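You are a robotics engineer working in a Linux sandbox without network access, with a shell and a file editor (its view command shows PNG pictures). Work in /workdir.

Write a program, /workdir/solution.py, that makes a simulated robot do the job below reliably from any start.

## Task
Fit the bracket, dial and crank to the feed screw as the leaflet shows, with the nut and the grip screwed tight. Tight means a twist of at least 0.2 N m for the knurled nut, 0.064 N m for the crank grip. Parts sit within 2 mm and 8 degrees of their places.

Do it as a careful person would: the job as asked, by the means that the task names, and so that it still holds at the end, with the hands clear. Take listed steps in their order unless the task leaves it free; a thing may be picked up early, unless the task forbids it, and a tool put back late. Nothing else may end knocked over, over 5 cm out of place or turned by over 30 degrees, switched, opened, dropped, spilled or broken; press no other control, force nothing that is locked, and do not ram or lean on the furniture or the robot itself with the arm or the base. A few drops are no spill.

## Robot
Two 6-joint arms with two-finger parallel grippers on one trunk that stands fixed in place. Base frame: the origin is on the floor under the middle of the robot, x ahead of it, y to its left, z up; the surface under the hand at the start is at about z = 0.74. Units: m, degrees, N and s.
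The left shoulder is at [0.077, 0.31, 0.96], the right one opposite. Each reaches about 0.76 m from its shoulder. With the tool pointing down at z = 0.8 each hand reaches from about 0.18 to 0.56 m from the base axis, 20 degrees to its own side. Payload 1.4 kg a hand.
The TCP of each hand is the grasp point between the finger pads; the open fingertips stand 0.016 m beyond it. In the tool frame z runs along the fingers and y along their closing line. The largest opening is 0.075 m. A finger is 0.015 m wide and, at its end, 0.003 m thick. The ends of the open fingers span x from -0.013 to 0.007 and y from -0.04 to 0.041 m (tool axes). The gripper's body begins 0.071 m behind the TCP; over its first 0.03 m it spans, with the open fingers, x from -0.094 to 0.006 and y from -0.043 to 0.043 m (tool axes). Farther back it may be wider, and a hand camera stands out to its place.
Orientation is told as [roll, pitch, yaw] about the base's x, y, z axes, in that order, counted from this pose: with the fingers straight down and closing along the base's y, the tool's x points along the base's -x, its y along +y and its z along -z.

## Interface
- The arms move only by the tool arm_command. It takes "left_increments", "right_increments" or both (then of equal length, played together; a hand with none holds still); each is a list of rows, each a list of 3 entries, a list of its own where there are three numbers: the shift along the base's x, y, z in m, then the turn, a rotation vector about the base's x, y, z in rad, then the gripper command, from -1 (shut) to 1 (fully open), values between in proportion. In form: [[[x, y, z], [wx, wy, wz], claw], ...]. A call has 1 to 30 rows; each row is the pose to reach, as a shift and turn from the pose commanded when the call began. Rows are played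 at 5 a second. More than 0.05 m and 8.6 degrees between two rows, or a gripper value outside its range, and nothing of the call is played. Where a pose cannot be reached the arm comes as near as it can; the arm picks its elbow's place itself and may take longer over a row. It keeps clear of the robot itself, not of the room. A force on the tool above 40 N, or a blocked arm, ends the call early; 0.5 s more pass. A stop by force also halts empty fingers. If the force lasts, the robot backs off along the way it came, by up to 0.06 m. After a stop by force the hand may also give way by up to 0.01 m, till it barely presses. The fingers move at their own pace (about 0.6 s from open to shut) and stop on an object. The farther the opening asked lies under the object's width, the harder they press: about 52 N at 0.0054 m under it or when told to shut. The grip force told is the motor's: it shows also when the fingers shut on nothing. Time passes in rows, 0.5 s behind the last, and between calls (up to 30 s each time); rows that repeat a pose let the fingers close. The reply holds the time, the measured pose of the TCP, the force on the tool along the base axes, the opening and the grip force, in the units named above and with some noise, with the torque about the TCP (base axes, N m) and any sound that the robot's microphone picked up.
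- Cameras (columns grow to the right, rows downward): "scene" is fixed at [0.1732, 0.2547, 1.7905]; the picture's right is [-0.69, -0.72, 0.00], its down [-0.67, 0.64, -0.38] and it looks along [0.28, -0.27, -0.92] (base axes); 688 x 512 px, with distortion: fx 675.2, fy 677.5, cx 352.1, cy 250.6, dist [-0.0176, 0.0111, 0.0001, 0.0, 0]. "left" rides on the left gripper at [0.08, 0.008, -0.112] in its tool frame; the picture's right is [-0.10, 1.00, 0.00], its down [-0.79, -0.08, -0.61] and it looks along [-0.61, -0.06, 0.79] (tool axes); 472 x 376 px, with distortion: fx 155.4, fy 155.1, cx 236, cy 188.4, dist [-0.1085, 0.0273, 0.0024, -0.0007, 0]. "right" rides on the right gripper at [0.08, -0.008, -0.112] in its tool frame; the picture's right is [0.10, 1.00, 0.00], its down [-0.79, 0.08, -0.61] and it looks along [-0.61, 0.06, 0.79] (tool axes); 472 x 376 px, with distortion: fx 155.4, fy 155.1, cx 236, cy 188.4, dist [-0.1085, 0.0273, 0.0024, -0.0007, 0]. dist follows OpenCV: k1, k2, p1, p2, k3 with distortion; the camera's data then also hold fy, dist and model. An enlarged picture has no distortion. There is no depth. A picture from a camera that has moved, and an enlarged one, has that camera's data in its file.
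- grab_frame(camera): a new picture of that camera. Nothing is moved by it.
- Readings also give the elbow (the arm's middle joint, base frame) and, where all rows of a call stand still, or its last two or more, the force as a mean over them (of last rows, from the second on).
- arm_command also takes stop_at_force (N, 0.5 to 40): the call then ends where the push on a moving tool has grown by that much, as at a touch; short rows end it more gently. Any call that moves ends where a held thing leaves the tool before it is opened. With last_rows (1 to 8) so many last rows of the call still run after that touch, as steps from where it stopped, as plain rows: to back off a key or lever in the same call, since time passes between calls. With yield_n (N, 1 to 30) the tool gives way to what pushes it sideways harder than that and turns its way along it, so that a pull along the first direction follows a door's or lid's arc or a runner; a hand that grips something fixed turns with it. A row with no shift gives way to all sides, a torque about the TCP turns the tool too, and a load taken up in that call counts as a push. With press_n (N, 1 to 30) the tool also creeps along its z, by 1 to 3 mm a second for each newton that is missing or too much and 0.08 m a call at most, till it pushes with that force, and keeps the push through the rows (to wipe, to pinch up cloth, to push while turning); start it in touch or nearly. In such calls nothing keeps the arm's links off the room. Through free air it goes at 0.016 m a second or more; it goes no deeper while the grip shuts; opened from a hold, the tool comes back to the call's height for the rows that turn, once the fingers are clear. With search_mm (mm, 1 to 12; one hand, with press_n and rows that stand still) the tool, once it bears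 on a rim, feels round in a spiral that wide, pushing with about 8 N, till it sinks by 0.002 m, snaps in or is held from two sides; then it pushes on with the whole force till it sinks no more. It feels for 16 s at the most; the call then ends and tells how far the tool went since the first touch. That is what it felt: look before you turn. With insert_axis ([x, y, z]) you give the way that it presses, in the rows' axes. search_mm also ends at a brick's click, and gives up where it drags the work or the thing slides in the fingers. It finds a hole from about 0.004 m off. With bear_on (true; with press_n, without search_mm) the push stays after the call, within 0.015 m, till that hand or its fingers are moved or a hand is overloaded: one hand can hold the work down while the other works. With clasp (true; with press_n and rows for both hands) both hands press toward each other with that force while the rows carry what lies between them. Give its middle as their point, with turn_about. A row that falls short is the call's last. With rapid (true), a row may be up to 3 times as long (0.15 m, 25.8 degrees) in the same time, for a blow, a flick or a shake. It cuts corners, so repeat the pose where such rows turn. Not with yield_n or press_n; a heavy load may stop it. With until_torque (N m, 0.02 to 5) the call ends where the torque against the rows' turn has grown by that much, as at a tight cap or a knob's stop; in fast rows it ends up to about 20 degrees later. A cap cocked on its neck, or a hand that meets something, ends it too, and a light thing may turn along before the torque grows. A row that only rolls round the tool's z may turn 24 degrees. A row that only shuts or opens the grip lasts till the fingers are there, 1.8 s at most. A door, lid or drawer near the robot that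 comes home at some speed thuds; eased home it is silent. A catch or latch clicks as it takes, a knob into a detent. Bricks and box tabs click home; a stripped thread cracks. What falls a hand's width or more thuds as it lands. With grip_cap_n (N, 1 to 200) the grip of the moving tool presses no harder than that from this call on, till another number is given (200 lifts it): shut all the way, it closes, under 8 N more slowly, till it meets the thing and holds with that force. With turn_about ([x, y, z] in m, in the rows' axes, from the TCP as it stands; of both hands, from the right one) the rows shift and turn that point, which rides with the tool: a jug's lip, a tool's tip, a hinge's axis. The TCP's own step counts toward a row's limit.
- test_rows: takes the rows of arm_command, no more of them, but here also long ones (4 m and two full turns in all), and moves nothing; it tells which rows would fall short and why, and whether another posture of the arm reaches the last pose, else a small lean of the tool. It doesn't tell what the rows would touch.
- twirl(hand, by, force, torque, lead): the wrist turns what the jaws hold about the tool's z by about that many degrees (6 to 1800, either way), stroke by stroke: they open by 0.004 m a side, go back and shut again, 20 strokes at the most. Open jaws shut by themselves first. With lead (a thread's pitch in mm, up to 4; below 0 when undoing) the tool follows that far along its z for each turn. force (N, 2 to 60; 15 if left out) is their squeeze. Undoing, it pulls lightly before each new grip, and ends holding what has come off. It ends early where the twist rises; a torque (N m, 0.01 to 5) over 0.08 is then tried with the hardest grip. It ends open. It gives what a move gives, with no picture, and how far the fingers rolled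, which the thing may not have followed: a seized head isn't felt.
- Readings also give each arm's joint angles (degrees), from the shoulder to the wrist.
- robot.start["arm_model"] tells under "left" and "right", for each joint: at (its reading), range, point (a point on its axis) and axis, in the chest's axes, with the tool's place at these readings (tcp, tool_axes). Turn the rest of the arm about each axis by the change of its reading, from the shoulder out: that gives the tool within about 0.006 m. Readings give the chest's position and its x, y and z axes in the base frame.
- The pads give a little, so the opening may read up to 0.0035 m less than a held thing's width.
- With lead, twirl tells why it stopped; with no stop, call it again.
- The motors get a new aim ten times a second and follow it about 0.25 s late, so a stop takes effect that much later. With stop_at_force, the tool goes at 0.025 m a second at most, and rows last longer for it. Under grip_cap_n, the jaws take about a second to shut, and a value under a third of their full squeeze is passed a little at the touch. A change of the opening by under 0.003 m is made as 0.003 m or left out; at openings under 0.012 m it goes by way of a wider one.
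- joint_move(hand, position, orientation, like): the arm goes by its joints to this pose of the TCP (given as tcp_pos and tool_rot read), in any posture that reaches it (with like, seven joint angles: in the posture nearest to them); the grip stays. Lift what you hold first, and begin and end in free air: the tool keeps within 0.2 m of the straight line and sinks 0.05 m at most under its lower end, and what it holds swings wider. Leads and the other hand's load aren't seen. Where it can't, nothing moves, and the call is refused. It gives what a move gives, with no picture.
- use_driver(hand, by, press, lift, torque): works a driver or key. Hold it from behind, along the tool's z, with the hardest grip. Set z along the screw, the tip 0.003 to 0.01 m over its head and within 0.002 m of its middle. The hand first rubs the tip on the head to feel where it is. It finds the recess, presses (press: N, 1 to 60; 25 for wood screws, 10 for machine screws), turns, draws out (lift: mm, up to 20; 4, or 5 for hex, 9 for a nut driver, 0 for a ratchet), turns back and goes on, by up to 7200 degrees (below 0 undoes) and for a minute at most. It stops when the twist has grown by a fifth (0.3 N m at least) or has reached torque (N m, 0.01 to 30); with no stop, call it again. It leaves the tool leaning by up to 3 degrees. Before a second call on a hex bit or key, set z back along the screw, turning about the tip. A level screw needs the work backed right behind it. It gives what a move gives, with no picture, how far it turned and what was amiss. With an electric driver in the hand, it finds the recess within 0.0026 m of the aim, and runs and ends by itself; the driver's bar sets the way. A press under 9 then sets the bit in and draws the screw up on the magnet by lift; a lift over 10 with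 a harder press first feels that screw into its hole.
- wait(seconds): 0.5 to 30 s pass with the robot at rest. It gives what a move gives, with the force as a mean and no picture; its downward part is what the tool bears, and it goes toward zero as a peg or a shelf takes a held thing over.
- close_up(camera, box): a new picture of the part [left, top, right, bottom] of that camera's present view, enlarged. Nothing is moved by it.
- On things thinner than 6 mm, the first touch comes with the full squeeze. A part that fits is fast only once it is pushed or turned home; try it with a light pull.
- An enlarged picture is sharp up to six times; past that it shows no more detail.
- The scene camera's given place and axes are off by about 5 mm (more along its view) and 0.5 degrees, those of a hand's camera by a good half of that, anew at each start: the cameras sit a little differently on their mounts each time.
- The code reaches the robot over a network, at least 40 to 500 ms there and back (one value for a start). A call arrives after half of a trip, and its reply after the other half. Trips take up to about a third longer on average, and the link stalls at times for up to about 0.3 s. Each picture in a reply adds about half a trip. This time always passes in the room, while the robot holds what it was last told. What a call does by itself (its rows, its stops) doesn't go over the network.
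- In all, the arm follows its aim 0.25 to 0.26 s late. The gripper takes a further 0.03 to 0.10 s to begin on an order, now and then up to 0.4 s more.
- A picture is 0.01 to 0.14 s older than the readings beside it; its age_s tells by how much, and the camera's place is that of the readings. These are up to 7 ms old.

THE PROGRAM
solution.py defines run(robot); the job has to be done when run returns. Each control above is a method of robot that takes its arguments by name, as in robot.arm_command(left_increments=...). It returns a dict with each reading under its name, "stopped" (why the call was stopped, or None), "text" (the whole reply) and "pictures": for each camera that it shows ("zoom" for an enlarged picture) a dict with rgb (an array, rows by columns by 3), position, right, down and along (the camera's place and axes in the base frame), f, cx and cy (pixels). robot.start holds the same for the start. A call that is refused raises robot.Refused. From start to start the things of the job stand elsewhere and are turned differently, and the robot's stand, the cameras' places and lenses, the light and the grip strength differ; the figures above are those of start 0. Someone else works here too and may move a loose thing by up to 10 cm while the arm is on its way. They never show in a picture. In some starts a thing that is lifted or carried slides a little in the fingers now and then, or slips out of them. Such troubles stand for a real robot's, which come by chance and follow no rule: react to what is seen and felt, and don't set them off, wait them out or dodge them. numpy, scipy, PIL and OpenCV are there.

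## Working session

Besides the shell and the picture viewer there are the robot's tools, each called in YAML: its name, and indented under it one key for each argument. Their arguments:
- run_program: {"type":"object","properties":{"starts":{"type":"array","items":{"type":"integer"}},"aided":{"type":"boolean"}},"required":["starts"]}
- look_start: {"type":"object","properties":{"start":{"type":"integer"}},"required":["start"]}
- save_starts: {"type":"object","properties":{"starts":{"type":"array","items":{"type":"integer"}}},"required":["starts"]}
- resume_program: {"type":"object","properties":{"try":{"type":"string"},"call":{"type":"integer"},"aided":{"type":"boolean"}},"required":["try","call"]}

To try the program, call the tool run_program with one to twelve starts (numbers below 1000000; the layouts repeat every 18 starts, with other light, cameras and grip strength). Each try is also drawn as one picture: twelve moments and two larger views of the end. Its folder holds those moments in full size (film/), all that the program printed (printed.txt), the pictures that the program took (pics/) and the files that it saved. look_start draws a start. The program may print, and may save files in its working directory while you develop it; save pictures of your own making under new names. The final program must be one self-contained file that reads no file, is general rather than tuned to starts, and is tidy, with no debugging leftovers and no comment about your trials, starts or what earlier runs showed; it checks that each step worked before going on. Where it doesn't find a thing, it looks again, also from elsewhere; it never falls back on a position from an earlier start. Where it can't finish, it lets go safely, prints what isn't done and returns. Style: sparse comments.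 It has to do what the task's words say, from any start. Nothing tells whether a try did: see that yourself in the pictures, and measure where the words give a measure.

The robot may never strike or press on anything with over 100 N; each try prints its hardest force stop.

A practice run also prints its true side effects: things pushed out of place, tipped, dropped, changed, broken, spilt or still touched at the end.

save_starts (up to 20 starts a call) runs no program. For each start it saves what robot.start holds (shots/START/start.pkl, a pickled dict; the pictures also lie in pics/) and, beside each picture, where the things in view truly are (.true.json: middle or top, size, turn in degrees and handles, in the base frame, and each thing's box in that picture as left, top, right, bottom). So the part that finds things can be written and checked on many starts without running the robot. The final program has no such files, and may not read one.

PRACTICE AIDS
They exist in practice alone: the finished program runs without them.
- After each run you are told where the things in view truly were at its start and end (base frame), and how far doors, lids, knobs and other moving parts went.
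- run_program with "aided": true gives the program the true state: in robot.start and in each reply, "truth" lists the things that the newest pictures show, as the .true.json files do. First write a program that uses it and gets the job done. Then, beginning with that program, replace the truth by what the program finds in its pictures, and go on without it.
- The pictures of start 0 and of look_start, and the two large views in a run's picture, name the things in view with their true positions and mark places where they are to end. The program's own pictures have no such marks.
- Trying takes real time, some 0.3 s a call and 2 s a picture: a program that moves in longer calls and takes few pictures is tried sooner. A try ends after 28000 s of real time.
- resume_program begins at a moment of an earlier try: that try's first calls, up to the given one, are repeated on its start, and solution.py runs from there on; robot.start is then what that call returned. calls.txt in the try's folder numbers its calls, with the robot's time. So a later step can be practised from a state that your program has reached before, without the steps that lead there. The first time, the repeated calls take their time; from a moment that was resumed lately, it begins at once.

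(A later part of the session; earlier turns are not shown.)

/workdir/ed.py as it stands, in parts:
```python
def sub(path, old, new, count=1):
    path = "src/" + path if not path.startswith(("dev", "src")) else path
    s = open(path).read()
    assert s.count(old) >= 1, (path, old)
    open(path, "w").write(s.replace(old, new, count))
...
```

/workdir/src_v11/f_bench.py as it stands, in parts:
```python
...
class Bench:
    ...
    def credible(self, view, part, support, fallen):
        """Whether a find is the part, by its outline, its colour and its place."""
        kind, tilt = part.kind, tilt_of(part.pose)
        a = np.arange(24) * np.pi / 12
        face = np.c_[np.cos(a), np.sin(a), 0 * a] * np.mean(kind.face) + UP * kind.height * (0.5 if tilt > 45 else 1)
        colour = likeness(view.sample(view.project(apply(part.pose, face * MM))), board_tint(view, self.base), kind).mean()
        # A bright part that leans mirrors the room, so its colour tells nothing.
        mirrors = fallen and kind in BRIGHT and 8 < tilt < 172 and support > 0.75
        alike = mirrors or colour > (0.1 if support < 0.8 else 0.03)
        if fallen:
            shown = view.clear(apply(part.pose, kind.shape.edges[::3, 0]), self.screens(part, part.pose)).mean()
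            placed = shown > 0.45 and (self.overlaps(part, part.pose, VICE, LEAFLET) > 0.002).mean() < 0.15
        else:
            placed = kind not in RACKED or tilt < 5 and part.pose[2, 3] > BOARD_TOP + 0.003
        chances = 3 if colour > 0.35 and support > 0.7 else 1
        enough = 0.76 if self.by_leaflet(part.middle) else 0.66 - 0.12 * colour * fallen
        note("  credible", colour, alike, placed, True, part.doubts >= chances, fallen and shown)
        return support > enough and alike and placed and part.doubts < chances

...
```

```bash
cd /workdir && cat src/g_plan.py
```

```text
def gape(kind):
    """How wide the fingers open for a part, in mm."""
    return round(max(kind.width, kind.flange) + 14)


def grasp(kind, yaw, pitch):
    """The tool in a part's frame, with the pads' ends on the part's axis."""
    R = hand_axes(yaw, pitch)
    beyond = 0 if pitch > 55 else 4 if kind.height > 24 else 1
    point = rot_z(yaw) @ [beyond, 0, kind.hold + 7.6] + [22 * (kind is CRANK), 0, 0]
    return frame(point * MM - R @ PAD, R)


def side_grasps(kind, pose, pitch):
    """The ways to take up a part that lies on its side: across it from either end, or by its faces."""
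    down, tilt = bearing(-pose[2, :2]), tilt_of(pose)
    across = [grasp(kind, down, tilt + pitch), grasp(kind, down, tilt - pitch) @ frame(R=rot_z(180))]
    middle = np.array([22 * (kind is CRANK), 0, kind.height / 2]) * MM
    faces = [nudge(G, np.r_[0, 0, 0, pose[2, :3] * np.pi / 2], middle) for G in across]
    if kind is CRANK:
        return [frame([x, 0, 0]) @ G for x in (-0.038, 0.022) for G in faces if x * G[0, 2] < 0.002]
    if kind is GRIP:
        return [raised(G, z) for z in (0, 0.009, -0.009, 0.017) for G in across]
    return across if kind is HUB else across + faces


def dip(tool, floor):
    """How much higher a hand has to be for its fingertips to clear a floor."""
    return max(0, floor + 0.6 * MM - apply(tool, [FINGER_CORNER, (-0.005, 0, 0.016)])[:, 2].min())


@dataclass
class Plan:
    merit: float
    arm: Arm
    grasp: np.ndarray
    target: np.ndarray      # where the part is to go
    ferry: bool = False     # whether that is only a halt on the board


class Planner(Bench):
    """Chooses hand, lean and heading by reach and room."""

    def ease(self, arm, poses, lift, opening, blocks):
        """How well the hand can be at each pose and lifted above it; 0 is just enough, 10 is plenty."""
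        both = [*poses, *(raised(T, lift) for T in poses)]
        room = arm.room(both) - np.repeat([3, 0.5], len(poses))
        clear = np.minimum(self.clearance(both, hand_balls(opening), blocks),
                           self.limb_clearance(arm, arm.chain.solve(both)[0], blocks) - 0.005)
        return np.minimum(np.minimum(room * 0.8, 10), np.where(clear < 0, clear / MM, 4 + clear / MM)).reshape(2, -1).min(0)

    def pick_ease(self, arm, part, poses):
        swerve = (0, 50, -50)[part.tries // 3 % 3]      # after some tries, come from another side
        aside = np.array([abs(wrap(heading_of(T) - bearing(T[:3, 3] - arm.chain.root) - swerve)) for T in poses])
        blocks = self.obstacles([part])
        if not self.threaded(part):
            blocks = np.r_[blocks, SPINDLE]
        return self.ease(arm, poses, 0.035, gape(part.kind), blocks) * (1 - aside / 600)

    def place_ease(self, arm, part, poses):
        """The ease of hand poses that hold a part on its seat."""
        top = part.pose[2, 3] - BOARD_TOP if self.threaded(part) else entry(part) + 0.015
        blocks = self.obstacles([p for p in self.parts if p.fitted or p is part])
        return self.ease(arm, poses, top + 0.005 - part.seat, gape(part.kind), blocks)

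    def grasps(self, kind, pose, pitch, anyhow=False):
        """The ways to close on a part with the hand at about this lean. anyhow: also those that don't suit its place."""
        tilt = tilt_of(pose)
        yaws = range(0, 360, 180 if kind is CRANK else 10)
        if tilt > 135:
            lift = max(0, kind.height - 10 - kind.hold) * MM
            return [overturned(kind) @ raised(grasp(kind, yaw, pitch), lift) for yaw in yaws
                    if kind is not BRACKET or abs(wrap(yaw, 180)) < 25]
        if tilt > 45:
            ways = side_grasps(kind, pose, pitch) if anyhow else [grasp(kind, bearing(-pose[2, :2]), tilt + pitch)]
        else:
            along = (0, -0.034, -0.022, -0.011, 0.011, 0.02) if anyhow and kind is CRANK else [0]
            ways = [frame([x, 0, 0]) @ grasp(kind, yaw, pitch) for x in along for yaw in yaws]
        foot = apply(inv(self.base), [*pose[:2, 3], lowest(kind, pose)])
        floor = foot[2] + BOARD_TOP if tilt > 45 or foot[2] < 0.003 else 0
        return [inv(pose) @ raised(pose @ G, dip(pose @ G, floor)) for G in ways]

    def yaws(self, part, G):
        """The turns that a part may be given on the screw."""
        if part.kind is BRACKET:
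            return np.array([90, -90])
        if part.kind is CRANK:
            return np.array([-90] if self.threaded(part) else [-90, -115, -130, -150, -65, -50, -30])
        return np.arange(-120, 121, 10) - heading_of(G)

    def plan(self, part, pose):
        """The best way to take the part from that pose to the screw, or to the other hand if it has to be turned over."""
        kind, tilt, threaded = part.kind, tilt_of(pose), self.threaded(part)
        if tilt > (45 if kind is CRANK else 135):
            return next(iter(self.picks(part, pose, (48, 35))), None)
        pitches = np.array([70, 80, 90]) - tilt if tilt > 45 else (45, 60, 72) if threaded else (45, 40, 52)
        best = Plan(-np.inf, None, None, None)
        for arm, pitch in product(self.arms, pitches):
            grasps = self.grasps(kind, pose, pitch)
            picks = self.pick_ease(arm, part, [pose @ G for G in grasps])
            for i in np.argsort(-picks)[:None if kind.period else 1]:
                if picks[i] < max(0, best.merit - 2):
                    break
                G = grasps[i]
                yaws = self.yaws(part, G)
                targets = [self.seat(part, yaw) for yaw in yaws]
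                places = self.place_ease(arm, part, [T @ G for T in targets])
                aside = np.abs(wrap(yaws + heading_of(G) + 35 * arm.sign - 40 * (kind in THREADS)))
                merit = np.minimum(places, picks[i]) + 0.1 * (places + picks[i]) - 0.01 * aside - 0.05 * abs(pitch - pitches[0])
                if kind is CRANK:
                    merit += 4 * (yaws == -90)
                j = np.where(places >= 0, merit, -np.inf).argmax()
                if places[j] >= 0 and merit[j] > best.merit:
                    best = Plan(merit[j], arm, G, targets[j])
        return best if best.arm else None

    def free_spots(self, part):
        """Empty patches of the board, the handiest first."""
        blocks = np.r_[self.obstacles([part]), SPINDLE]
        spots = np.array(list(product(np.arange(-0.14, 0.07, 0.035), np.arange(-0.315, 0.32, 0.035), [0.004])))
        size = max(part.kind.height / 2, *(abs(x) + r for x, r, _ in part.kind.bulk)) * MM
        spots = spots[self.distances(spots, blocks[blocks[:, 6] > MM]) > size + 0.012] * [1, 1, 0]
        return sorted(apply(self.base, spots), key=lambda p: 0.3 * norm(p - part.pose[:3, 3])
                      + min(abs(norm((p - a.chain.root)[:2]) - 0.36) for a in self.arms))

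    def puts(self, arm, part, G, spot, tilts):
        """The ways to set a held part down at a spot with one of these tilts (None for any), as (ease, pose)."""
        poses = []
        for tilt, heading in product(tilts, range(-110, 111, 20)):
            if tilt is None or abs(G[2, 1]) > 0.7 and tilt == 90:
                pose = frame(spot, hand_axes(heading, 45)) @ inv(G)
                poses.append(raised(pose, BOARD_TOP - lowest(part.kind, pose)))
            elif tilt % 180 == 0:
                pose = resting(part.kind, spot, 0, tilt)
                poses.append(nudge(pose, np.r_[0, 0, 0, UP * np.radians(heading - heading_of(pose @ G))]))
            else:
                # A nut that stood on its head is left leaning a little that way, and drops flat when let go.
                lean = 8 * (part.kind is NUT and tilt_of(part.pose) > 135)
                poses += [resting(part.kind, spot, heading + side, tilt + lean) @ frame(R=rot_z(side - heading_of(G)))
                          for side in (0, 180)]
        poses = [raised(T, min(dip(T @ G, BOARD_TOP), 0.004)) for T in poses]
        ease = self.pick_ease(arm, part, [T @ G for T in poses])
        return sorted(((e, T) for e, T in zip(ease, poses) if e >= 2), key=lambda p: -p[0])

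    def picks(self, part, pose, pitches):
        """The best ways to take a part up, whatever is to follow."""
        found, short = [], min(0.006, np.ptp(apply(pose, part.kind.shape.edges[:, 0])[:, 2]) / 4)
        for arm in self.arms:
            grasps = [G for pitch in pitches for G in self.grasps(part.kind, pose, pitch, True)]
            ease = self.pick_ease(arm, part, [pose @ G for G in grasps])
            if ease.max() < 3:      # cramped: one finger goes close by the part, or both stop short
                grasps = [G @ frame([0, y, z]) for G in grasps for y in (0, 0.004, -0.004) for z in (0, -short)]
                ease = self.pick_ease(arm, part, [pose @ G for G in grasps])
            found += [Plan(ease[i], arm, grasps[i], None) for i in np.argsort(-ease)[:3 if part.kind.period else 1]
                      if ease[i] > -4]
        return sorted(found, key=lambda p: -p.merit)

    def plan_ferry(self, part, tilts, pitches=(0, 15, 30, 45)):
        """A way to set the part down on the board with one of these tilts, so that it can go on from there."""
        picks, best = self.picks(part, part.pose, pitches)[:3], None
        for spot, pick in product(self.free_spots(part)[:40], picks):
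            for put, target in self.puts(pick.arm, part, pick.grasp, spot, tilts)[:6]:
                ease = min(put, pick.merit + 3)
                if best and ease <= best.merit:
                    break
                onward = self.plan(part, target)
                if onward and (not best or onward.merit > best.merit):
                    best = Plan(min(ease, onward.merit), pick.arm, pick.grasp, target, True)
                if best and best.merit >= min(6, pick.merit + 3):
                    return best
        return best

    def choose(self, part):
        """The plan for a part's next move: straight on where that is easy, else by way of a handier place."""
        kind, inverted = part.kind, tilt_of(part.pose) > 135
        if inverted and kind is NUT and (ferry := self.plan_ferry(part, [90], (52, 48))):
            return ferry
        plan = self.plan(part, part.pose)
        if not self.threaded(part) and (not plan or plan.merit < 1):
            ferry = self.plan_ferry(part, [t for t in stable_tilts(kind) if (t == 180) == inverted])
            if ferry and (not plan or ferry.merit > plan.merit + 1):
                return ferry
        if not plan:
            part.doubted += (part.middle,)
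            raise Lost(f"no hand can take the {kind.name} where it lies")
        return plan

    def plan_handover(self, giver):
        """Where to hold a part out so that the other hand gets it from its top side, and that hand's grasp."""
        part, taker, opening = giver.load, self.other(giver), gape(giver.load.kind)
        balls, back, G = hand_balls(opening), frame([0, 0, -0.04]), inv(giver.held)

        def swept(T):
            return np.concatenate([np.c_[apply(T @ frame([0, 0, -d]), balls[:, :3]), balls[:, 3]] for d in (0, 0.02, 0.04)])

        ways = [frame([x, 0, 0]) @ W for pitch in (10, 22, 34, 45) for W in self.grasps(part.kind, self.base, pitch)
                for x in ((-0.03, -0.022, 0.02) if part.kind is CRANK else (0,))]
        gaps = self.apart(np.array([swept(W) for W in ways]), swept(G))
        places = [(x, y, z) for x in (0.3, 0.37) for y in (-0.1, 0, 0.1) for z in (0.9, 0.96)]
        poses = np.array([frame(places[i % len(places)], R) for i, R in enumerate(Rotation.random(8000, part.tries).as_matrix())])
        blocks = np.r_[self.obstacles([part]), SPINDLE]

        def ease(arm, tools):
            both = np.concatenate([tools, tools @ back])
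            q, room = arm.chain.solve(both)
            clear = np.minimum(self.clearance(both, balls, blocks), self.limb_clearance(arm, q, blocks))
            return np.minimum(room - 4, clear / MM - 10).reshape(2, -1).min(0)

        giving = ease(giver, poses @ G)
        poses, giving = poses[giving > 0], giving[giving > 0]
        best = Plan(0, None, None, None)
        for i in np.argsort(-gaps)[:40:2] if len(ways) > 40 else np.argsort(-gaps):
            if gaps[i] < 0.002 or not len(poses):
                break
            merit = np.minimum(np.minimum(giving, ease(taker, poses @ ways[i])), min(gaps[i] / MM * 2, 20))
            for j in np.argsort(-merit)[:5]:
                limbs = giver.chain.limb(giver.chain.solve([poses[j] @ G])[0])
                if merit[j] > best.merit and self.apart(taker.balls([poses[j] @ ways[i]]), limbs)[0] > 0.04:
                    best = Plan(merit[j], taker, ways[i], poses[j])
        if not best.arm:
            raise Trouble(f"the {part.kind.name} can't be passed to the other hand")
        return best

    def sweep(self, arm, part, G):
        """The longest run of turns, falling, through which the hand can hold a part on its thread."""
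        yaws = np.arange(130, -131, -5) - heading_of(G)
        poses = [self.seat(part, yaw) @ G for yaw in yaws]
        ease = self.ease(arm, poses, 0.01, gape(part.kind), self.obstacles([p for p in self.parts if p.fitted or p is part]))
        rates = np.abs(np.gradient(arm.chain.solve(poses)[0], axis=0)).max(1) / np.radians(5)
        good = yaws[(ease > 1) & (rates < 1.9)]
        return max(np.split(good, np.flatnonzero(np.diff(good) < -6) + 1), key=len)

    def plan_strokes(self, part):
        """The hand, grasp and turns for screwing a part down."""
        options = [(arm, frame(np.array([1 + (pitch - 45) / 6, 0, -2]) * MM) @ grasp(part.kind, 0, pitch), pitch)
                   for pitch in (45, 55, 65, 75) for arm in self.arms]
        sweeps = [self.sweep(arm, part, G) for arm, G, _ in options]
        i = np.argmax([min(len(s), 29) - 0.1 * o[2] for s, o in zip(sweeps, options)])
        if len(sweeps[i]) < 8:
            raise Trouble(f"no hand can turn the {part.kind.name}")
        cut = max(0, len(sweeps[i]) - 29) // 2
        return *options[i][:2], sweeps[i][cut:cut + 29]
```

```bash
cd /workdir && sed -n 1,300p src/h_work.py
```

```text
class Handler(Planner):
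    """Picks parts up, measures them in the hand and sets them down."""

    def glide(self, arm, goal, step=0.005, within=1.2 * MM, clear=False):
        """Goes to a pose nearly above or below, trimming the lag on the way. False if it is held up.

        clear: the way is known to be free."""
        level = raised(goal, max(0, arm.pose[2, 3] - goal[2, 3]))
        off = gap(level, arm.pose)
        if norm(off[:2]) > 0.008 or norm(off[3:]) > 0.07:
            arm.follow([level], 0.01, 0.05)
        aim = arm.readings([goal])[0]
        drop = aim[2, 3] - arm.read[2, 3]
        count = int(abs(drop) / step) + 1
        for k in range(1, count + (7 if clear else 4)):
            want = raised(aim, -drop * max(1 - k / count, 0))
            move = gap(want, arm.read)
            if k > count and norm(move[:3] * [1, 1, 0.4 if clear else 0.8]) < within:
                break
            if norm(move[:3]) > 0.03 or norm(move[3:]) > 0.12:
                return False
            for again in range(4):
                if arm.steer(want, 0 if again or k > count else drop / count):
                    return False
                note("  glide", arm.pose[2, 3] - BOARD_TOP, gap(want, arm.read), gap(arm.command, arm.read)[:3], arm.force / 1e3, round(np.degrees(arm.q[2])))
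                off = gap(arm.read, want)
                if clear or (drop > 0 or off[2] < 0.003) and (again or not arm.load or norm(off[:2]) < 1.3 * MM):
                    break
                if again == 3 or again and gap(arm.read, arm.command)[2] > 0.006:
                    return False
        return arm.read[2, 3] - aim[2, 3] < 0.0025

    def in_sight(self, arm, tool, part, pose):
        """The share of a part at that pose that no other thing hides from a hand's camera."""
        arm.lens.T = tool @ arm.mount
        return arm.lens.clear(apply(pose, part.kind.shape.edges[::3, 0]), self.screens(part, pose)).mean()

    def find_held(self, arm, part, views, loose, pivots, others):
        """Updates how a part sits between the fingers; it may have slid or pivoted there."""
        pose, (across, axis, along) = arm.pose @ arm.held, arm.pose[:3, :3].T

        def attempt(turns, slides):
            guesses = [nudge(pose, np.r_[across * a + along * b, axis * turn], apply(arm.pose, PAD))
                       for turn in turns for a in slides for b in slides]
            return locate(views, part.kind.shape, guesses, 0.006, spread(loose, loose, 0.2, 0.2), others, axis * pivots)

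        T, support = attempt([0], [0])
        for enough, step, slides in [(0.68, 0.035, [0]), (0.58, 0.15, np.arange(-2, 3) * 0.009)]:
            if support < enough and pivots > 0.03:
                wider = attempt(np.arange(-4, 5) * step, slides)
                if wider[1] > max(support + 0.05, 0.55):
                    T, support = wider
        note("held", support, gap(T, pose), "at", apply(inv(self.base), T[:3, 3]), tilt_of(T), views=views, bodies=[(part.kind.shape, T), *others])
        if support > 0.48:
            part.pose, arm.held = T, inv(arm.pose) @ T
        return support > 0.48

    def in_hand(self, arm, part, pivots=0.05):
        part.pose = arm.pose @ arm.held
        view = self.dress(arm.zoom(part.corners(0.008)), arm)
        seen = self.find_held(arm, part, [view], 2, pivots, self.screens(part, part.pose))
        if seen and part.kind is NUT and 45 < tilt_of(part.pose) < 135 and (pose := read_boss(view, part.pose)) is not part.pose:
            part.pose, arm.held = pose, inv(arm.pose) @ pose
            raise Trouble("the nut lies the other way round")
        return seen

    def overlook(self, arm, tool, part, carried=False):
        """The lowest pose above a grasp from which the hand's camera has the part in sight."""
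        poses = [arm.above(tool, rise) for rise in (0.035, 0.06, 0.08)]
        shown = [self.in_sight(arm, T, part, T @ arm.held if carried else part.pose) for T in poses]
        return poses[np.argmax(np.minimum(shown, 0.85))]

    def approach(self, arm, part, G):
        """Brings the open fingers round a part."""
        kind, threaded = part.kind, self.threaded(part)
        arm.jaws(gape(kind) * MM)
        self.travel(arm, arm.above(part.pose @ G, 0.035) if threaded else self.overlook(arm, part.pose @ G, part))
        self.look(arm)
        if not threaded:
            view = self.dress(arm.zoom(part.corners(0.015)), arm)
            pose, support = self.measure(view, part, 0.012, tilt=nearest_rest(kind, part.pose))
            if support < (0.45 if norm(gap(pose, part.pose)[:3]) < 0.003 else 0.55):
                part.doubted += (part.middle,) * (part.tries > 1)
                raise Lost(f"the {kind.name} isn't where it was")
            if not kind.period:
                pose = pose @ frame(R=rot_z(yaw_of(inv(pose) @ part.pose)))
            moved, part.pose = gap(pose, part.pose), pose
            note("moved", moved)
            if norm(moved[:3]) > 0.015 or norm(moved[3:]) > 0.25:
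                raise Trouble(f"the {kind.name} lies otherwise than it seemed")
        if gap(arm.pose, part.pose @ G)[2] > 0.045:
            arm.follow([raised(part.pose @ G, 0.025)], 0.01, 0.05)
        for again in (False, True):
            free = self.glide(arm, part.pose @ G, 0.008)
            arm.held = inv(arm.pose) @ part.pose
            hidden = not threaded and self.in_sight(arm, arm.pose, part, part.pose) < 0.5
            seen = hidden or self.in_hand(arm, part, 0.02) or threaded
            off = gap(arm.pose, part.pose @ G)[:3]
            if not seen or again and not free and off[2] > 0.004:
                raise Lost(f"the fingers didn't get round the {kind.name}")
            if norm(off * [1, 1, 2]) < 2.5 * MM:
                break

    def close_on(self, arm, part):
        arm.jaws(0, grip_cap_n=25)
        by_faces = abs(arm.pose[:3, 1] @ part.pose[:3, 2]) > 0.7
        widths = [part.kind.height] if by_faces else [part.kind.width, part.kind.flange]
        note("width", arm.width * 1e3, self.robot.last[arm.side + "_grasp_force"])
        if not any(-5 < arm.width / MM - width < 3 for width in widths if width):
            raise Lost(f"the fingers didn't close on the {part.kind.name}")
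        arm.load, arm.held, arm.span = part, inv(arm.pose) @ part.pose, widths[0] * MM

    def take(self, arm, part, G):
        self.approach(arm, part, G)
        self.close_on(arm, part)
        part.home = part.pose
        if not self.threaded(part):
            arm.held[1, 3] -= apply(inv(arm.pose), part.middle)[1]
            arm.follow([raised(arm.pose, 0.02), self.overlook(arm, arm.pose, part, True)], 0.01)
            if not self.in_hand(arm, part):
                raise Trouble(f"the {part.kind.name} sits oddly in the fingers")
        note("grasp miss", gap(arm.held, inv(G)))

    def let_go(self, arm):
        kind, arm.load = arm.load.kind if arm.load else None, None
        arm.jaws(max(gape(kind) * MM if kind else 0, min(arm.width + 0.014 * (arm.claw < -0.9), 0.075)))

    def release(self, arm, rise):
        self.let_go(arm)
        arm.follow([arm.above(arm.pose, rise)], 0.02)

    def set_down(self, arm, target):
        part = arm.load
        for shift in np.array([(0, 0), (-1.5, 0), (1.5, 0), (0, 1.5), (0, -1.5)]) * MM:
            self.travel(arm, raised(target, 0.02) @ inv(arm.held))
            self.look(arm)
            self.in_hand(arm, part)
            self.glide(arm, nudge(target, np.r_[shift, 0.5 * MM, 0, 0, 0]) @ inv(arm.held), within=1.5 * MM)
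            if part.kind is GRIP:
                self.in_hand(arm, part)
            note("set down", gap(part.pose, target))
            if gap(part.pose, target)[2] < 0.005:
                break
        self.let_go(arm)
        arm.follow([raised(arm.pose, 0.02), self.overlook(arm, arm.pose, part)], 0.02)
        view = self.dress(arm.zoom(part.corners(0.02)), arm)
        part.pose, support = self.measure(view, part, 0.012, tilt=nearest_rest(part.kind, target))
        truth(self, TRUE[part.kind])
        if support < 0.55:
            raise Lost(f"the {part.kind.name} didn't stay where it was set down")

    def lift_off(self, arm):
        """Raises a held part that is on or over its place till it is free."""
        part = arm.load
        if norm(gap(part.pose, self.seat(part))[:2]) < 0.02:
            free = raised(arm.pose, max(0.005, BOARD_TOP + entry(part) + 0.008 - part.pose[2, 3]))
            self.glide(arm, free, clear=True, within=0.004)
            arm.follow([arm.above(free, 0.012)], 0.01)

    def put_aside(self, arm):
        """Frees a hand that holds a part."""
        part, G = arm.load, inv(arm.held)
        if self.threaded(part, 0.004 if part.kind in THREADS else 0.008):
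            part.lost = True
            return self.release(arm, 0.2 - part.seat)
        self.lift_off(arm)
        if part.kind is GRIP and tilt_of(part.home) < 10 and self.pick_ease(arm, part, [part.home @ G])[0] > -2:
            return self.set_down(arm, part.home)
        for tilt, spot in product([*stable_tilts(part.kind), None], self.free_spots(part)[:40]):
            for _, target in self.puts(arm, part, G, spot, [tilt]):
                return self.set_down(arm, target)
        self.set_down(arm, part.home)

    def hand_over(self, giver):
        """Turns a held part over by passing it to the other hand, which sets it down."""
        part = giver.load
        plan = self.plan_handover(giver)
        taker = plan.arm
        note("HANDOVER", plan.merit, plan.target[:3, 3], tilt_of(plan.target), "pitch", tilt_of(plan.grasp @ frame(R=TOOL_DOWN)))

        def tool(back):
            return part.pose @ plan.grasp @ frame([0, 0, -back])

        self.park(taker)
        taker.jaws(gape(part.kind) * MM)
        self.travel(giver, plan.target @ inv(giver.held))
        self.look(giver)
        self.in_hand(giver, part)
        self.travel(taker, tool(0.04), polite=True)
        self.look(taker)
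        try:
            for back in (0.02, 0, 0):
                view = self.dress(taker.zoom(part.corners(0.012)), taker)
                pose, support = locate([view], part.kind.shape, [part.pose], 0.01, spread(3, 3, 1.5, 1.5))
                note("offered", support, gap(pose, part.pose), view=view, bodies=[(part.kind.shape, pose)])
                if support < 0.5:
                    raise Trouble(f"the {part.kind.name} can't be made out in the other hand")
                part.pose = pose
                if norm(gap(tool(back), taker.pose)[:3]) > 0.008 and taker.follow([tool(back)], 0.008, 0.05):
                    raise Trouble(f"the {taker.side} hand can't get at the {part.kind.name}")
                taker.trim(tool(back))
            self.close_on(taker, part)
            self.let_go(giver)
        finally:
            empty = taker if giver.load else giver
            self.let_go(empty)
            empty.follow([empty.pose @ frame([0, 0, -0.045])], 0.01)
        if not self.in_hand(taker, part):
            raise Trouble(f"the {part.kind.name} sits oddly in the fingers")
        self.put_aside(taker)


class Arc:
    """The way of a hand round a part on its thread, with the turns at which a stroke pauses."""

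    def __init__(self, arm, grasp, base, yaws, door, foot):
        self.arm, self.grasp, self.axes = arm, grasp, base[:3, :3]
        self.yaw = self.door = door     # the turn at which the hand can come and go
        self.stops = np.linspace(yaws[0], yaws[-1], int((yaws[0] - yaws[-1]) / 40) + 2)
        self.feet = np.tile(foot, (len(self.stops), 1))     # where the hand finds the part from each
        self.idle = np.zeros(len(self.stops))               # the twist that the joints' friction shows there

    def foot(self, yaw):
        return np.array([np.interp(-yaw, -self.stops, c) for c in self.feet.T])

    def tool(self, yaw):
        return frame(self.foot(yaw), self.axes @ rot_z(yaw)) @ self.grasp

    def turn(self, yaw, lift=0.0, sink=0.0):
        shares = np.linspace(0, 1, int(abs(yaw - self.yaw) / 6) + 2)
        poses = [raised(self.tool(self.yaw + s * (yaw - self.yaw)), lift * min(1, 2 - 2 * s) - s * sink) for s in shares]
        self.yaw, self.feet = yaw, self.feet - UP * sink
        return self.arm.swing(poses, hold=1)

    def twist(self):
        """The torque on the hand about the part's axis."""
        return self.arm.moment[2] + np.cross(self.arm.pose[:3, 3] - self.foot(self.yaw), self.arm.force)[2]


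class Fitter(Handler):
    """Sets parts on the screw, with the free hand's camera watching from the side."""

    def watch(self, arm, tools, point):
        """Brings the free hand's camera to where it sees the point across the working hand's line of sight."""
        helper, ahead = self.other(arm), heading_of(tools[0])
        poses = [helper.pose]
        for heading, far, high, pitch, squint in product(range(-110, 111, 20), (0.22, 0.27, 0.33), (0.03, 0.09),
                                                         (30, 50), (-35, 0, 35)):
            if heading * helper.sign < 35 and abs(wrap(heading - ahead, 180)) > 35:
                R = hand_axes(heading + squint, pitch)
                poses.append(frame(point + rot_z(heading) @ [-far, 0, high] - R @ helper.mount[:3, 3], R))
        rays = point - (poses @ helper.mount)[:, :3, 3]
        across = np.abs(np.cross(unit(rays), rot_z(ahead)[:, 0])[:, 2])
        merit = (across - 1.5 * np.linalg.norm(rays, axis=1) + 0.1 * np.minimum(helper.room(poses) - 5, 0)
                 + 20 * np.minimum(self.clearance(poses, hand_balls(75), np.r_[self.obstacles(), SPINDLE]) - 0.04, 0)
                 + 20 * np.minimum(self.apart(helper.balls(poses), arm.balls(tools)) - 0.065, 0))
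        merit[0] += 0.15
        points = point + np.array(list(product((-1, 0, 1), (-1, 0, 1), (-2, -1, 0, 1)))) * 0.022
        best = -np.inf, None
        for i in np.argsort(-merit)[:40]:
            helper.lens.T = poses[i] @ helper.mount
            best = max(best, (merit[i] + helper.lens.clear(points, [(hand(75), poses[i])]).mean(), i))
        note("watch", best[1], best[0], across[best[1]], norm(rays[best[1]]))
        if helper.opening < 70:
            helper.jaws(0.075)
        if best[1]:
            self.travel(helper, poses[best[1]], polite=True)
            self.look(helper)

    def register(self, view, shape, pose, others, reach, loose):
        """Sets a camera's place right by a thing whose place is known."""
        T, support = locate([view], shape, [pose], reach, loose, others, least=0.02)
        note("  sight", support, gap(T, pose)[:3])
        if support > 0.35:
            view.T = pose @ inv(T) @ view.T

    def sights(self, arms, part, points):
        """Enlarged pictures, each with its camera's place set right by the stack and then by what the part goes on."""
        stack = [p for p in self.parts if p.fitted and p is not part and p.kind not in (CRANK, WASHER, GRIP)]
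        whole = Group([(SCREW, np.eye(4)), *((p.kind.shape, inv(self.base) @ p.pose) for p in stack)])
        rest = [(BOARD, self.base), *(p.body for p in self.parts if p.pose is not None and p not in stack)]
        if part.kind in THREADS:
            points = np.r_[points, apply(self.base, [(x, y, 0.138) for x in (-0.02, 0.02) for y in (-0.02, 0.02)])]
        for a in arms:
            if np.abs(a.q - a.fixes[-1][0]).max() > 0.35:
                self.look(a)
        views = [self.dress(a.zoom(points), a) for a in arms]
        for v in views:
            self.register(v, whole, self.base, rest, 0.004, spread(1.5, 1.5, 0.01, 0.01))
        shape, pose = SCREW, self.base
        if part.kind is GRIP:
            self.find_standing(self.crank, views)
            shape, pose = self.crank.body
        for v in views:
            others = [b for b in self.landmarks() + self.bodies() if b[0] is not shape]
            self.register(v, shape, pose, others, 0.001, spread(0.5, 0.2, 0.01, 0.01))
        return views
```

```bash
cd /workdir && python - <<'E'
from ed import sub
sub('src/f_bench.py', "chances = 3 if colour > 0.35 and support > 0.7 else 1", "chances = 3 if mirrors or colour > 0.35 and support > 0.7 else 1")
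E
python clean.py solution.py && python -c "
import ast;s=open('/workdir/solution.py').read();ast.parse(s);print(len(s.splitlines()))" && grep -n "note(\|truth\|open(\|pickle" solution.py | head; cp solution.py clean_v12.py; cp -r src src_v12; sed -n 300,590p src/h_work.py
```

```text
once []
2409 lines; long: 0
2409

    def gauge(self, arm, pivots):
        """Measures the held part against what it goes on, from both hands. Returns by how much it was off."""
        part = arm.load
        part.pose = arm.pose @ arm.held
        before, mouth = gap(part.pose, self.seat(part)), np.r_[self.seat(part)[:2, 3], BOARD_TOP + entry(part)]
        points = np.r_[part.corners(0.006), [mouth, np.r_[mouth[:2], min(mouth[2], part.pose[2, 3]) - 0.025]]]
        views = self.sights([arm, self.other(arm)], part, points)
        stack = [(SCREW, self.base), *(p.body for p in self.parts if p.fitted)]
        seen = self.find_held(arm, part, views, 3, pivots, stack)
        truth(self, TRUE[part.kind])
        if not seen and not self.threaded(part):
            raise Trouble(f"the {part.kind.name} can't be made out over its place")
        return norm((gap(part.pose, self.seat(part)) - before)[:3])

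    def find_standing(self, part, views, fall=0.0, swing=9):
        """Measures a part that stands on the screw and may have fallen and swung by so much. False if it isn't seen."""
        kind, others = part.kind, self.landmarks() + self.bodies(part)

        def attempt(guesses, reach, shift, z, tilt):
            return locate(views, kind.shape, guesses, reach, spread(shift, z, tilt, 4 if kind.period else 0), others)

        pose, support = attempt([raised(part.pose, -d) @ frame(R=rot_z(turn)) for d in np.linspace(0, fall, int(fall / 0.004) + 1)
                                 for turn in (range(-swing, swing + 1, 2) if kind.period else [0])], 0.004, 0.7, 3, 2)
        if support < 0.75:
            seated = attempt([self.seat(part, yaw_of(inv(self.base) @ pose))], 0, 0.7, 0.7, 2)
            cocked = attempt([nudge(pose, np.r_[0, 0, 0, rot_z(way)[:, 0] * lean])
                              for way in range(0, 360, 45) for lean in (0.07, 0.14)], 0.004, 2, 3, 3)
            note("  first, seated, cocked", support, seated[1], cocked[1])
            pose, support = max((pose, support), seated, (cocked[0], cocked[1] - 0.08), key=lambda f: f[1])
        note("inspect", kind.name, support, gap(pose, self.seat(part)), views=views, bodies=[(kind.shape, pose)])
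        truth(self, TRUE[kind])
        seen = support > (0.52 if len(views) > 1 else 0.6) + 0.06 * (swing > 45)
        if seen:
            part.pose = pose
        return seen

    def inspect(self, part, arms, fall=0.0):
        points, axis = np.r_[part.corners(0.008), part.corners(0.008) - UP * fall], part.pose[:3, 3]
        seen = self.find_standing(part, self.sights(arms, part, points), fall)
        if seen or not part.kind.period:
            return seen
        points = np.concatenate([(points - axis) @ rot_z(turn) + axis for turn in range(0, 360, 45)])
        found = self.find_standing(part, self.sights(arms, part, points), fall, part.kind.period // 2)
        return found and self.find_standing(part, self.sights(arms, part, part.corners(0.008)))

    def release_height(self, arm, yaw):
        """How low the held part's foot can go before it or the fingertips meet something."""
        part = arm.load
        if part.kind in THREADS:
            return entry(part) - 5.5 * MM
        if part.kind is CRANK and abs(wrap(yaw + 90)) > 10:
            return SQUARE_TOP
        x, y, z = apply(inv(arm.held), FINGER_CORNER)
        aside = np.hypot(np.hypot(x, y) / MM, part.kind.width / 2)
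        under = [p.seat + top * MM for p in self.parts if p.fitted for _, r, top in p.kind.bulk if r > aside - 3]
        return max(part.seat, max(under, default=0) + MM - z) + 0.5 * MM

    def check_hold(self, arm, yaw):
        part = arm.load
        if self.place_ease(arm, part, [self.seat(part, yaw) @ inv(arm.held)])[0] < -3:
            raise Trouble(f"the {part.kind.name} has shifted too far in the fingers")

    def lower(self, arm, yaw):
        """Takes the held part down to where it can be let go, backing off and measuring anew where it catches."""
        part, top = arm.load, entry(arm.load) + 0.006
        narrows = 0.158 if part.kind in (DIAL, FIBRE) else 0.171    # just over where the bore becomes a close fit

        def go(height, shift=(0, 0), **options):
            pose = nudge(self.seat(part, yaw), np.r_[shift, height - part.seat, 0, 0, 0])
            return self.glide(arm, pose @ inv(arm.held), **options)

        # A touch from above drives the soft hand forward, so the aim is a little short.
        shifts = np.array([(-0.6, 0), (-0.6, 0), (-1.4, 0), (0.3, 0), (-0.6, 0.8), (-0.6, -0.8)]) * MM
        for tries, shift in enumerate(shifts @ rot_z(heading_of(arm.pose))[:2, :2].T):
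            start = min(top, part.pose[2, 3] - BOARD_TOP + 0.011 * (tries > 0))
            for _ in range(3):
                self.check_hold(arm, yaw)
                go(start, shift, within=MM, clear=start > entry(part) + 0.004)
                if self.gauge(arm, 0.05 if start > entry(part) else 0.02) < 1.5 * MM:
                    break
            low = self.release_height(arm, yaw)
            for height in [narrows, low] if low + 0.004 < narrows < start - 0.004 else [low]:
                go(height, shift, within=1.5 * MM)
                self.gauge(arm, 0)
                aside = norm(gap(part.pose, self.seat(part))[:2])
                foot = part.pose[2, 3] - BOARD_TOP
                slack = 0.02 if foot < 0.146 else 0.003     # on the plain shaft it slides the last bit by itself
                if foot > height + slack or height == low and aside > 0.002:
                    note("BLOCKED", foot, height, aside * 1e3)
                    break
                if height > low and aside > 0.0013:
                    go(height, shift)
            else:
                return
        raise Trouble(f"the {part.kind.name} won't go down")

    def bring(self, arm, target):
        """Takes the held part to its place and as far down as the fingers can go. Returns its turn there."""
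        part, yaw = arm.load, yaw_of(inv(self.base) @ target)
        threaded = self.threaded(part)
        height = part.pose[2, 3] - BOARD_TOP + MM if threaded else entry(part) + 0.02

        def tool(z, turn=yaw):
            return raised(self.seat(part, turn), z - part.seat) @ inv(arm.held)

        self.check_hold(arm, yaw)
        if threaded:
            now = yaw_of(inv(self.base) @ part.pose)
            yaw = now + wrap(yaw - now) if part.kind.period else now
            if part.kind is CRANK and abs(yaw - now) > 10 and height < SQUARE_TOP - 0.002:
                height = SQUARE_TOP + MM
                self.glide(arm, tool(height, now), clear=True)
            path = [tool(height, turn) for turn in np.linspace(now, yaw, 8)]
        else:
            self.travel(arm, tool(height))
            self.look(arm)
            path = [tool(height)]
        self.watch(arm, [*path[::-1], tool((height + part.seat) / 2, yaw), tool(part.seat, yaw)],
                   raised(self.seat(part), entry(part) - part.seat)[:3, 3])
        if threaded:
            arm.follow(path, 0.01, 0.06)
        self.gauge(arm, 0.05)
        self.lower(arm, yaw)
        return yaw

    def try_thread(self, arm):
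        """Whether the held grip meets a thread in the crank; from the crank's wrong face it sinks right in."""
        grip, crank = arm.load, self.crank
        yaws = self.sweep(arm, grip, inv(arm.held))
        if len(yaws) < 8:
            raise Trouble("the grip can't be turned in this hold")
        yaw = self.bring(arm, self.seat(grip, yaws[-3]))
        self.glide(arm, raised(self.seat(grip, yaw), -0.004) @ inv(arm.held), 0.003)
        self.gauge(arm, 0)
        z = apply(inv(crank.pose), grip.pose[:3, 3])[2]
        note("PROBE", z * 1e3, grip.pose[2, 3] - BOARD_TOP, arm.force / 1e3)
        arm.swing([raised(self.seat(grip, yaw + s * (yaws[0] - yaw)), (4 + 4 * s) * MM) @ inv(arm.held)
                   for s in np.linspace(0, 1, 20)], hold=1)
        truth(self, "grip")
        self.lift_off(arm)
        truth(self, "crank arm")
        if z > 0.009:
            raise Trouble("the grip didn't go into the crank")
        return z > grip.seat - crank.seat + 0.002

    def slide_on(self, arm, target):
        part, yaw = arm.load, self.bring(arm, target)
        if part.kind in THREADS:
            self.start_thread(arm, yaw)
        self.release(arm, 0.2 - (part.pose[2, 3] - BOARD_TOP) if part.kind is not GRIP else 0.035)
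        self.check_seat(part, [arm] if part.kind in THREADS else self.arms)

    def check_seat(self, part, arms):
        seat = self.seat(part, yaw_of(inv(self.base) @ part.pose))
        part.pose = raised(seat, part.pose[2, 3] - seat[2, 3])
        fall = 0 if part.kind in THREADS else max(0, part.pose[2, 3] - seat[2, 3])
        if not self.inspect(part, arms, fall) or part.pose[2, 3] < seat[2, 3] - 0.006:
            raise Lost(f"the {part.kind.name} isn't seen on the screw")
        yaw, off = yaw_of(inv(self.base) @ part.pose), gap(part.pose, seat)
        askew = part.kind.period and abs(wrap(yaw + 90, part.kind.period)) > 8
        cocked = tilt_of(part.pose) > (7 if part.kind in (CRANK, WASHER) else 4)
        if part.kind not in THREADS and max(norm(off[:2]), abs(off[2])) < 0.002 and not askew and not cocked:
            part.pose, part.fitted = self.seat(part, yaw), True

    def start_thread(self, arm, yaw):
        """Gives the held part a first bit of a turn, so that it stands when let go."""
        part, G = arm.load, inv(arm.held)
        self.park(self.other(arm))
        yaws = self.sweep(arm, part, G)
        turn = float(np.clip(wrap(yaw - yaws[-1] - 90) + 90, 5, 70)) if len(yaws) else 5
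        height, lead = self.release_height(arm, yaw) - part.seat, THREADS[part.kind].lead
        poses = [raised(self.seat(part, yaw - t), height - lead * t / 180) @ G for t in np.linspace(0, turn, 12)]
        arm.swing(poses, hold=1)
        note("start thread", turn, "M", arm.moment, arm.force / 1e3)
        self.let_go(arm)
        arm.swing([raised(T, 0.002) for T in poses[::-1]], hold=1)
        truth(self, TRUE[part.kind])

    def sight_foot(self, arc, part, yaw):
        """By how much the part stands off where the arc has it."""
        arm, foot = arc.arm, arc.foot(yaw)
        arm.held = inv(arm.pose) @ frame(foot, self.base[:3, :3])
        return part.pose[:3, 3] - foot if self.in_hand(arm, part, 0) else np.zeros(3)

    def feel_out(self, part):
        """Takes the open fingers round a part once, noting where it shows and what the bare turn takes."""
        arm, G, yaws = self.plan_strokes(part)
        note("strokes", arm.side, tilt_of(G @ frame(R=TOOL_DOWN)), yaws[0], yaws[-1])
        self.park(self.other(arm))
        height = part.pose[2, 3] - BOARD_TOP - part.seat
        room = arm.room([raised(self.seat(part, yaw) @ G, height + 0.035) for yaw in yaws])
        door = yaws[np.argmax(np.minimum(room, 6) - 0.01 * np.arange(len(yaws)))]
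        part.pose = raised(self.seat(part, door), height)
        self.approach(arm, part, G)
        arc = Arc(arm, G, self.base, yaws, door, part.pose[:3, 3])
        arm.jaws((gape(part.kind) + 6) * MM)
        for i, yaw in enumerate(arc.stops):
            arc.turn(yaw)
            arc.idle[i] = arc.twist()
            arc.feet[i:] += self.sight_foot(arc, part, yaw)
            note(" dry", yaw, arc.idle[i], apply(inv(self.base), arc.feet[i]))
        return arc

    def stroke(self, arc, part):
        """Grips the part and turns it till the arc ends or it resists. Returns the last twist, and the stops passed."""
        arm, kind, thread = arc.arm, part.kind, THREADS[part.kind]
        arc.turn(arc.stops[0], lift=0.003)
        arc.feet += 0.6 * np.clip(self.sight_foot(arc, part, arc.yaw), -0.003, 0.003)
        arm.trim(arc.tool(arc.yaw))
        arm.jaws(0, grip_cap_n=thread.squeeze)
        if abs(arm.width / MM - kind.width) > 4:
            raise Trouble(f"the fingers missed the {kind.name}")
        for i, yaw in enumerate(arc.stops[1:], 1):
            sink = thread.lead * (arc.yaw - yaw) / 360
            stopped = arc.turn(yaw, sink=sink)
            twist = arc.twist() - arc.idle[i]
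            note("  piece", i, "twist", twist, "w", arm.width * 1e3, gap(arc.tool(yaw), arm.pose), arm.force / 1e3, stopped)
            if stopped or twist > 0.05 + 0.4 * thread.tight:
                arc.feet += UP * sink
                break
        arm.jaws((gape(kind) + 6) * MM)
        return twist, i

    def screw_down(self, part):
        """Turns a part home stroke by stroke, till it resists again and again with the twist asked."""
        kind, thread = part.kind, THREADS[part.kind]
        arc = self.feel_out(part)
        twists = []
        for _ in range(int(0.014 / thread.lead * 360 / np.ptp(arc.stops))):
            twist, passed = self.stroke(arc, part)
            truth(self, TRUE[kind])
            twists = [*twists, twist] if passed == 1 else []
            if len(twists) >= 6:
                break
        arc.turn(arc.door, lift=0.003)
        part.pose = raised(self.seat(part), arc.feet[:, 2].mean() - BOARD_TOP - part.seat)
        seen = self.inspect(part, [arc.arm])
        self.release(arc.arm, 0.035)
        note("twists", twists)
        if not seen or part.pose[2, 3] - BOARD_TOP - part.seat > 0.0018 or max(twists, default=0) < thread.tight:
            raise Trouble(f"the {kind.name} isn't tight yet")
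        part.pose, part.fitted = self.seat(part), True
        print(f"The {kind.name} took a twist of {max(twists):.2f} N m.")

    def find_handle(self, arm):
        """Measures the turn of the crank with its grip on. False if it isn't seen."""
        crank, grip = self.crank, self.parts[-1]
        whole = Group([(CRANK.shape, np.eye(4)), (GRIP.shape, frame([THROW, 0, grip.seat - crank.seat]))])
        views = self.sights([arm], crank, np.r_[crank.corners(0.006), grip.corners(0.006)])
        others = self.landmarks() + [p.body for p in self.parts if p not in (crank, grip)]
        pose, support = max((locate(views, whole, [self.seat(crank, yaw)], 0, spread(0.4, 0.4, 0.3, 3), others)
                             for yaw in range(-99, -83, 3)), key=lambda f: f[1])
        note("handle", support, gap(pose, self.seat(crank)), views=views, bodies=[(whole, pose)])
        if support > 0.5:
            crank.pose = self.seat(crank, yaw_of(inv(self.base) @ pose))
        return support > 0.5

    def centre_crank(self):
        """Tightening drags the crank through its play on the square; this pushes it back by its grip."""
        crank, grip = self.crank, self.parts[-1]
        forward = self.base[:3, 0]

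        def miss():
            return np.radians(-90 - yaw_of(inv(self.base) @ crank.pose)) * THROW

        if miss() < 1.2 * MM:
            return
        arm, G, yaws = self.plan_strokes(grip)
        room = np.minimum(*(arm.room([nudge(self.seat(grip, yaw) @ G, np.r_[shift, 0, 0, 0]) for yaw in yaws])
                            for shift in (UP * 0.035, forward * 0.035)))
        yaw = yaws[np.argmax(np.minimum(room, 5) + 3 * np.abs(np.sin(np.radians(yaws))))]
        grip.pose = self.seat(grip, yaw)
        self.approach(arm, grip, G)
        for excess in np.minimum(np.arange(0.016, 0.052, 0.004), 0.032):
            seen = self.find_handle(arm)
            note("centre", excess, miss() * 1e3)
            truth(self, "grip")
            if not seen or miss() < 1.2 * MM:
                break
            grip.pose = self.seat(grip, yaw)
            arm.trim(grip.pose @ G)
            arm.jaws(0, grip_cap_n=THREADS[GRIP].squeeze)
            start, way = arm.command, miss()
            shifts = np.r_[np.linspace(0, way + excess, 10), np.linspace(way + excess, way, 4)]
            arm.play([nudge(start, np.r_[forward * shift, 0, 0, 0]) for shift in shifts], hold=1)
            arm.jaws((gape(GRIP) + 6) * MM)
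        self.release(arm, 0.035)
```

```bash
cd /workdir && cat src/i_job.py
```

```text
class Job(Fitter):
    def __init__(self, robot):
        super().__init__(robot)
        self.crank_face = "up"      # both faces look alike, so it is "unknown" after a fall, and may prove "down"

    def prepare(self):
        self.find_board()
        for arm in self.arms:
            self.calibrate(arm)
        self.survey(self.parts)

    def advance(self, part):
        """One step with a part: onto the screw, down its thread, right way up, or to a handier place."""
        trial = part.kind is GRIP and self.crank_face == "unknown"
        if part.kind in THREADS and self.threaded(part) and not trial:
            return self.screw_down(part)
        plan = self.choose(part)
        note("PLAN", part.kind.name, "ferry" if plan.ferry else "", plan.arm.side, plan.merit, "pitch", tilt_of(plan.grasp @ frame(R=TOOL_DOWN)), heading_of(part.pose @ plan.grasp))
        arm = plan.arm
        self.take(arm, part, plan.grasp)
        if part is self.crank and self.crank_face == "down":
            self.lift_off(arm)
            arm.held, self.crank_face = arm.held @ overturned(CRANK), "unknown"
            self.hand_over(arm)
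        elif plan.target is None:
            self.hand_over(arm)
        elif plan.ferry:
            self.set_down(arm, plan.target)
        elif trial:
            self.crank_face = "up" if self.try_thread(arm) else "down"
            self.crank.fitted, self.crank.lost = False, True
            self.put_aside(arm)
        else:
            self.slide_on(arm, plan.target)

    def free_hands(self):
        for arm in self.arms:
            around = np.r_[self.obstacles(), SPINDLE]
            if arm.load:
                self.put_aside(arm)
            elif arm.claw < -0.9 or self.clearance([arm.pose], hand_balls(arm.opening), around)[0] < 0.015:
                self.release(arm, 0.04)

    def on_screw(self, part, pose):
        """Whether a part shows on the screw at about that pose: to both hands, or to either from a better place."""
        for arm in (None, *self.arms):
            part.pose = pose
            if arm:
                idle = self.other(arm)
                self.park(idle)
                self.watch(idle, [idle.pose], pose[:3, 3])
            with suppress(Lost):
                self.check_seat(part, [arm] if arm else self.arms)
                return True
        return False

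    def search(self, part):
        """Finds a part anew: on the screw if it was last near there, else round where it was."""
        if part.pose is not None and not part.doubts:
            part.last = part.pose[:3, 3]
        if part.pose is not None and norm((off := gap(part.pose, self.seat(part)))[:2]) < 0.02 and off[2] > -0.01:
            rise = min(off[2], entry(part) - 0.005 - part.seat)
            if self.on_screw(part, raised(self.seat(part, yaw_of(part.pose)), rise)):
                return
        part.pose, part.lost = None, True
        near = self.base[:3, 3] if part.last is None else part.last
        self.survey([part], near)
        if part.pose is None and part.doubted:
            part.doubted, part.tries = (), part.tries + 5
            self.survey([part], near)
        if part.pose is None:
            raise Lost(f"the {part.kind.name} wasn't found")
        if part is self.crank and part.home is not None and norm(gap(part.pose, part.home) * [1, 1, 3, 0, 0, 0.04]) > 0.016:
            self.crank_face = "unknown"

    def due(self):
        """The part to work on: the next in the leaflet's order, or the grip to try a fallen crank with."""
        if self.crank.fitted and self.crank_face == "unknown":
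            return self.parts[-1]
        return next((p for p in self.parts if not p.fitted), None)

    def assemble(self):
        trouble = None
        while part := self.due():
            part.tries += 1
            if part.tries > 22:
                raise trouble or Trouble(f"the {part.kind.name} doesn't sit in its place")
            try:
                checkpoint(self, f"p{self.parts.index(part)}_{part.tries}")
                if trouble:
                    self.free_hands()
                if part.lost or part.pose is None:
                    self.search(part)
                    part.lost, trouble = False, None
                if part is self.crank and self.crank_face == "down":
                    part.fitted = False
                if not part.fitted:
                    self.advance(part)
                trouble = None
            except (Trouble, self.robot.Refused) as e:
                note("TROUBLE", type(e).__name__, e)
                truth(self, TRUE[part.kind])
                if isinstance(e, Lost) and part.pose is None:
                    raise
                part.lost = part.lost or isinstance(e, Lost) or trouble is not None
                trouble = e
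                raise_in_dev(self)

    def finish(self):
        for again in (False, True):
            try:
                return self.centre_crank()
            except (Trouble, self.robot.Refused) as trouble:
                note("TROUBLE", trouble)
                if again:
                    raise Trouble(f"the crank isn't straight on its square, as {trouble}")
                self.free_hands()

    def withdraw(self):
        if self.base is not None:
            self.free_hands()
            for arm in self.arms:
                self.park(arm)


def run(robot):
    job = Job(Counted(robot))
    try:
        job.prepare()
        job.assemble()
        job.finish()
    except (Trouble, robot.Refused) as trouble:
        print(f"Stopped: {trouble}. Not fitted:", ", ".join(p.kind.name for p in job.parts if not p.fitted) or "none")
        note("GAVE UP", trouble)
    try:
        job.withdraw()
    except (Trouble, robot.Refused) as trouble:
        print(f"The hands aren't quite clear: {trouble}")
```

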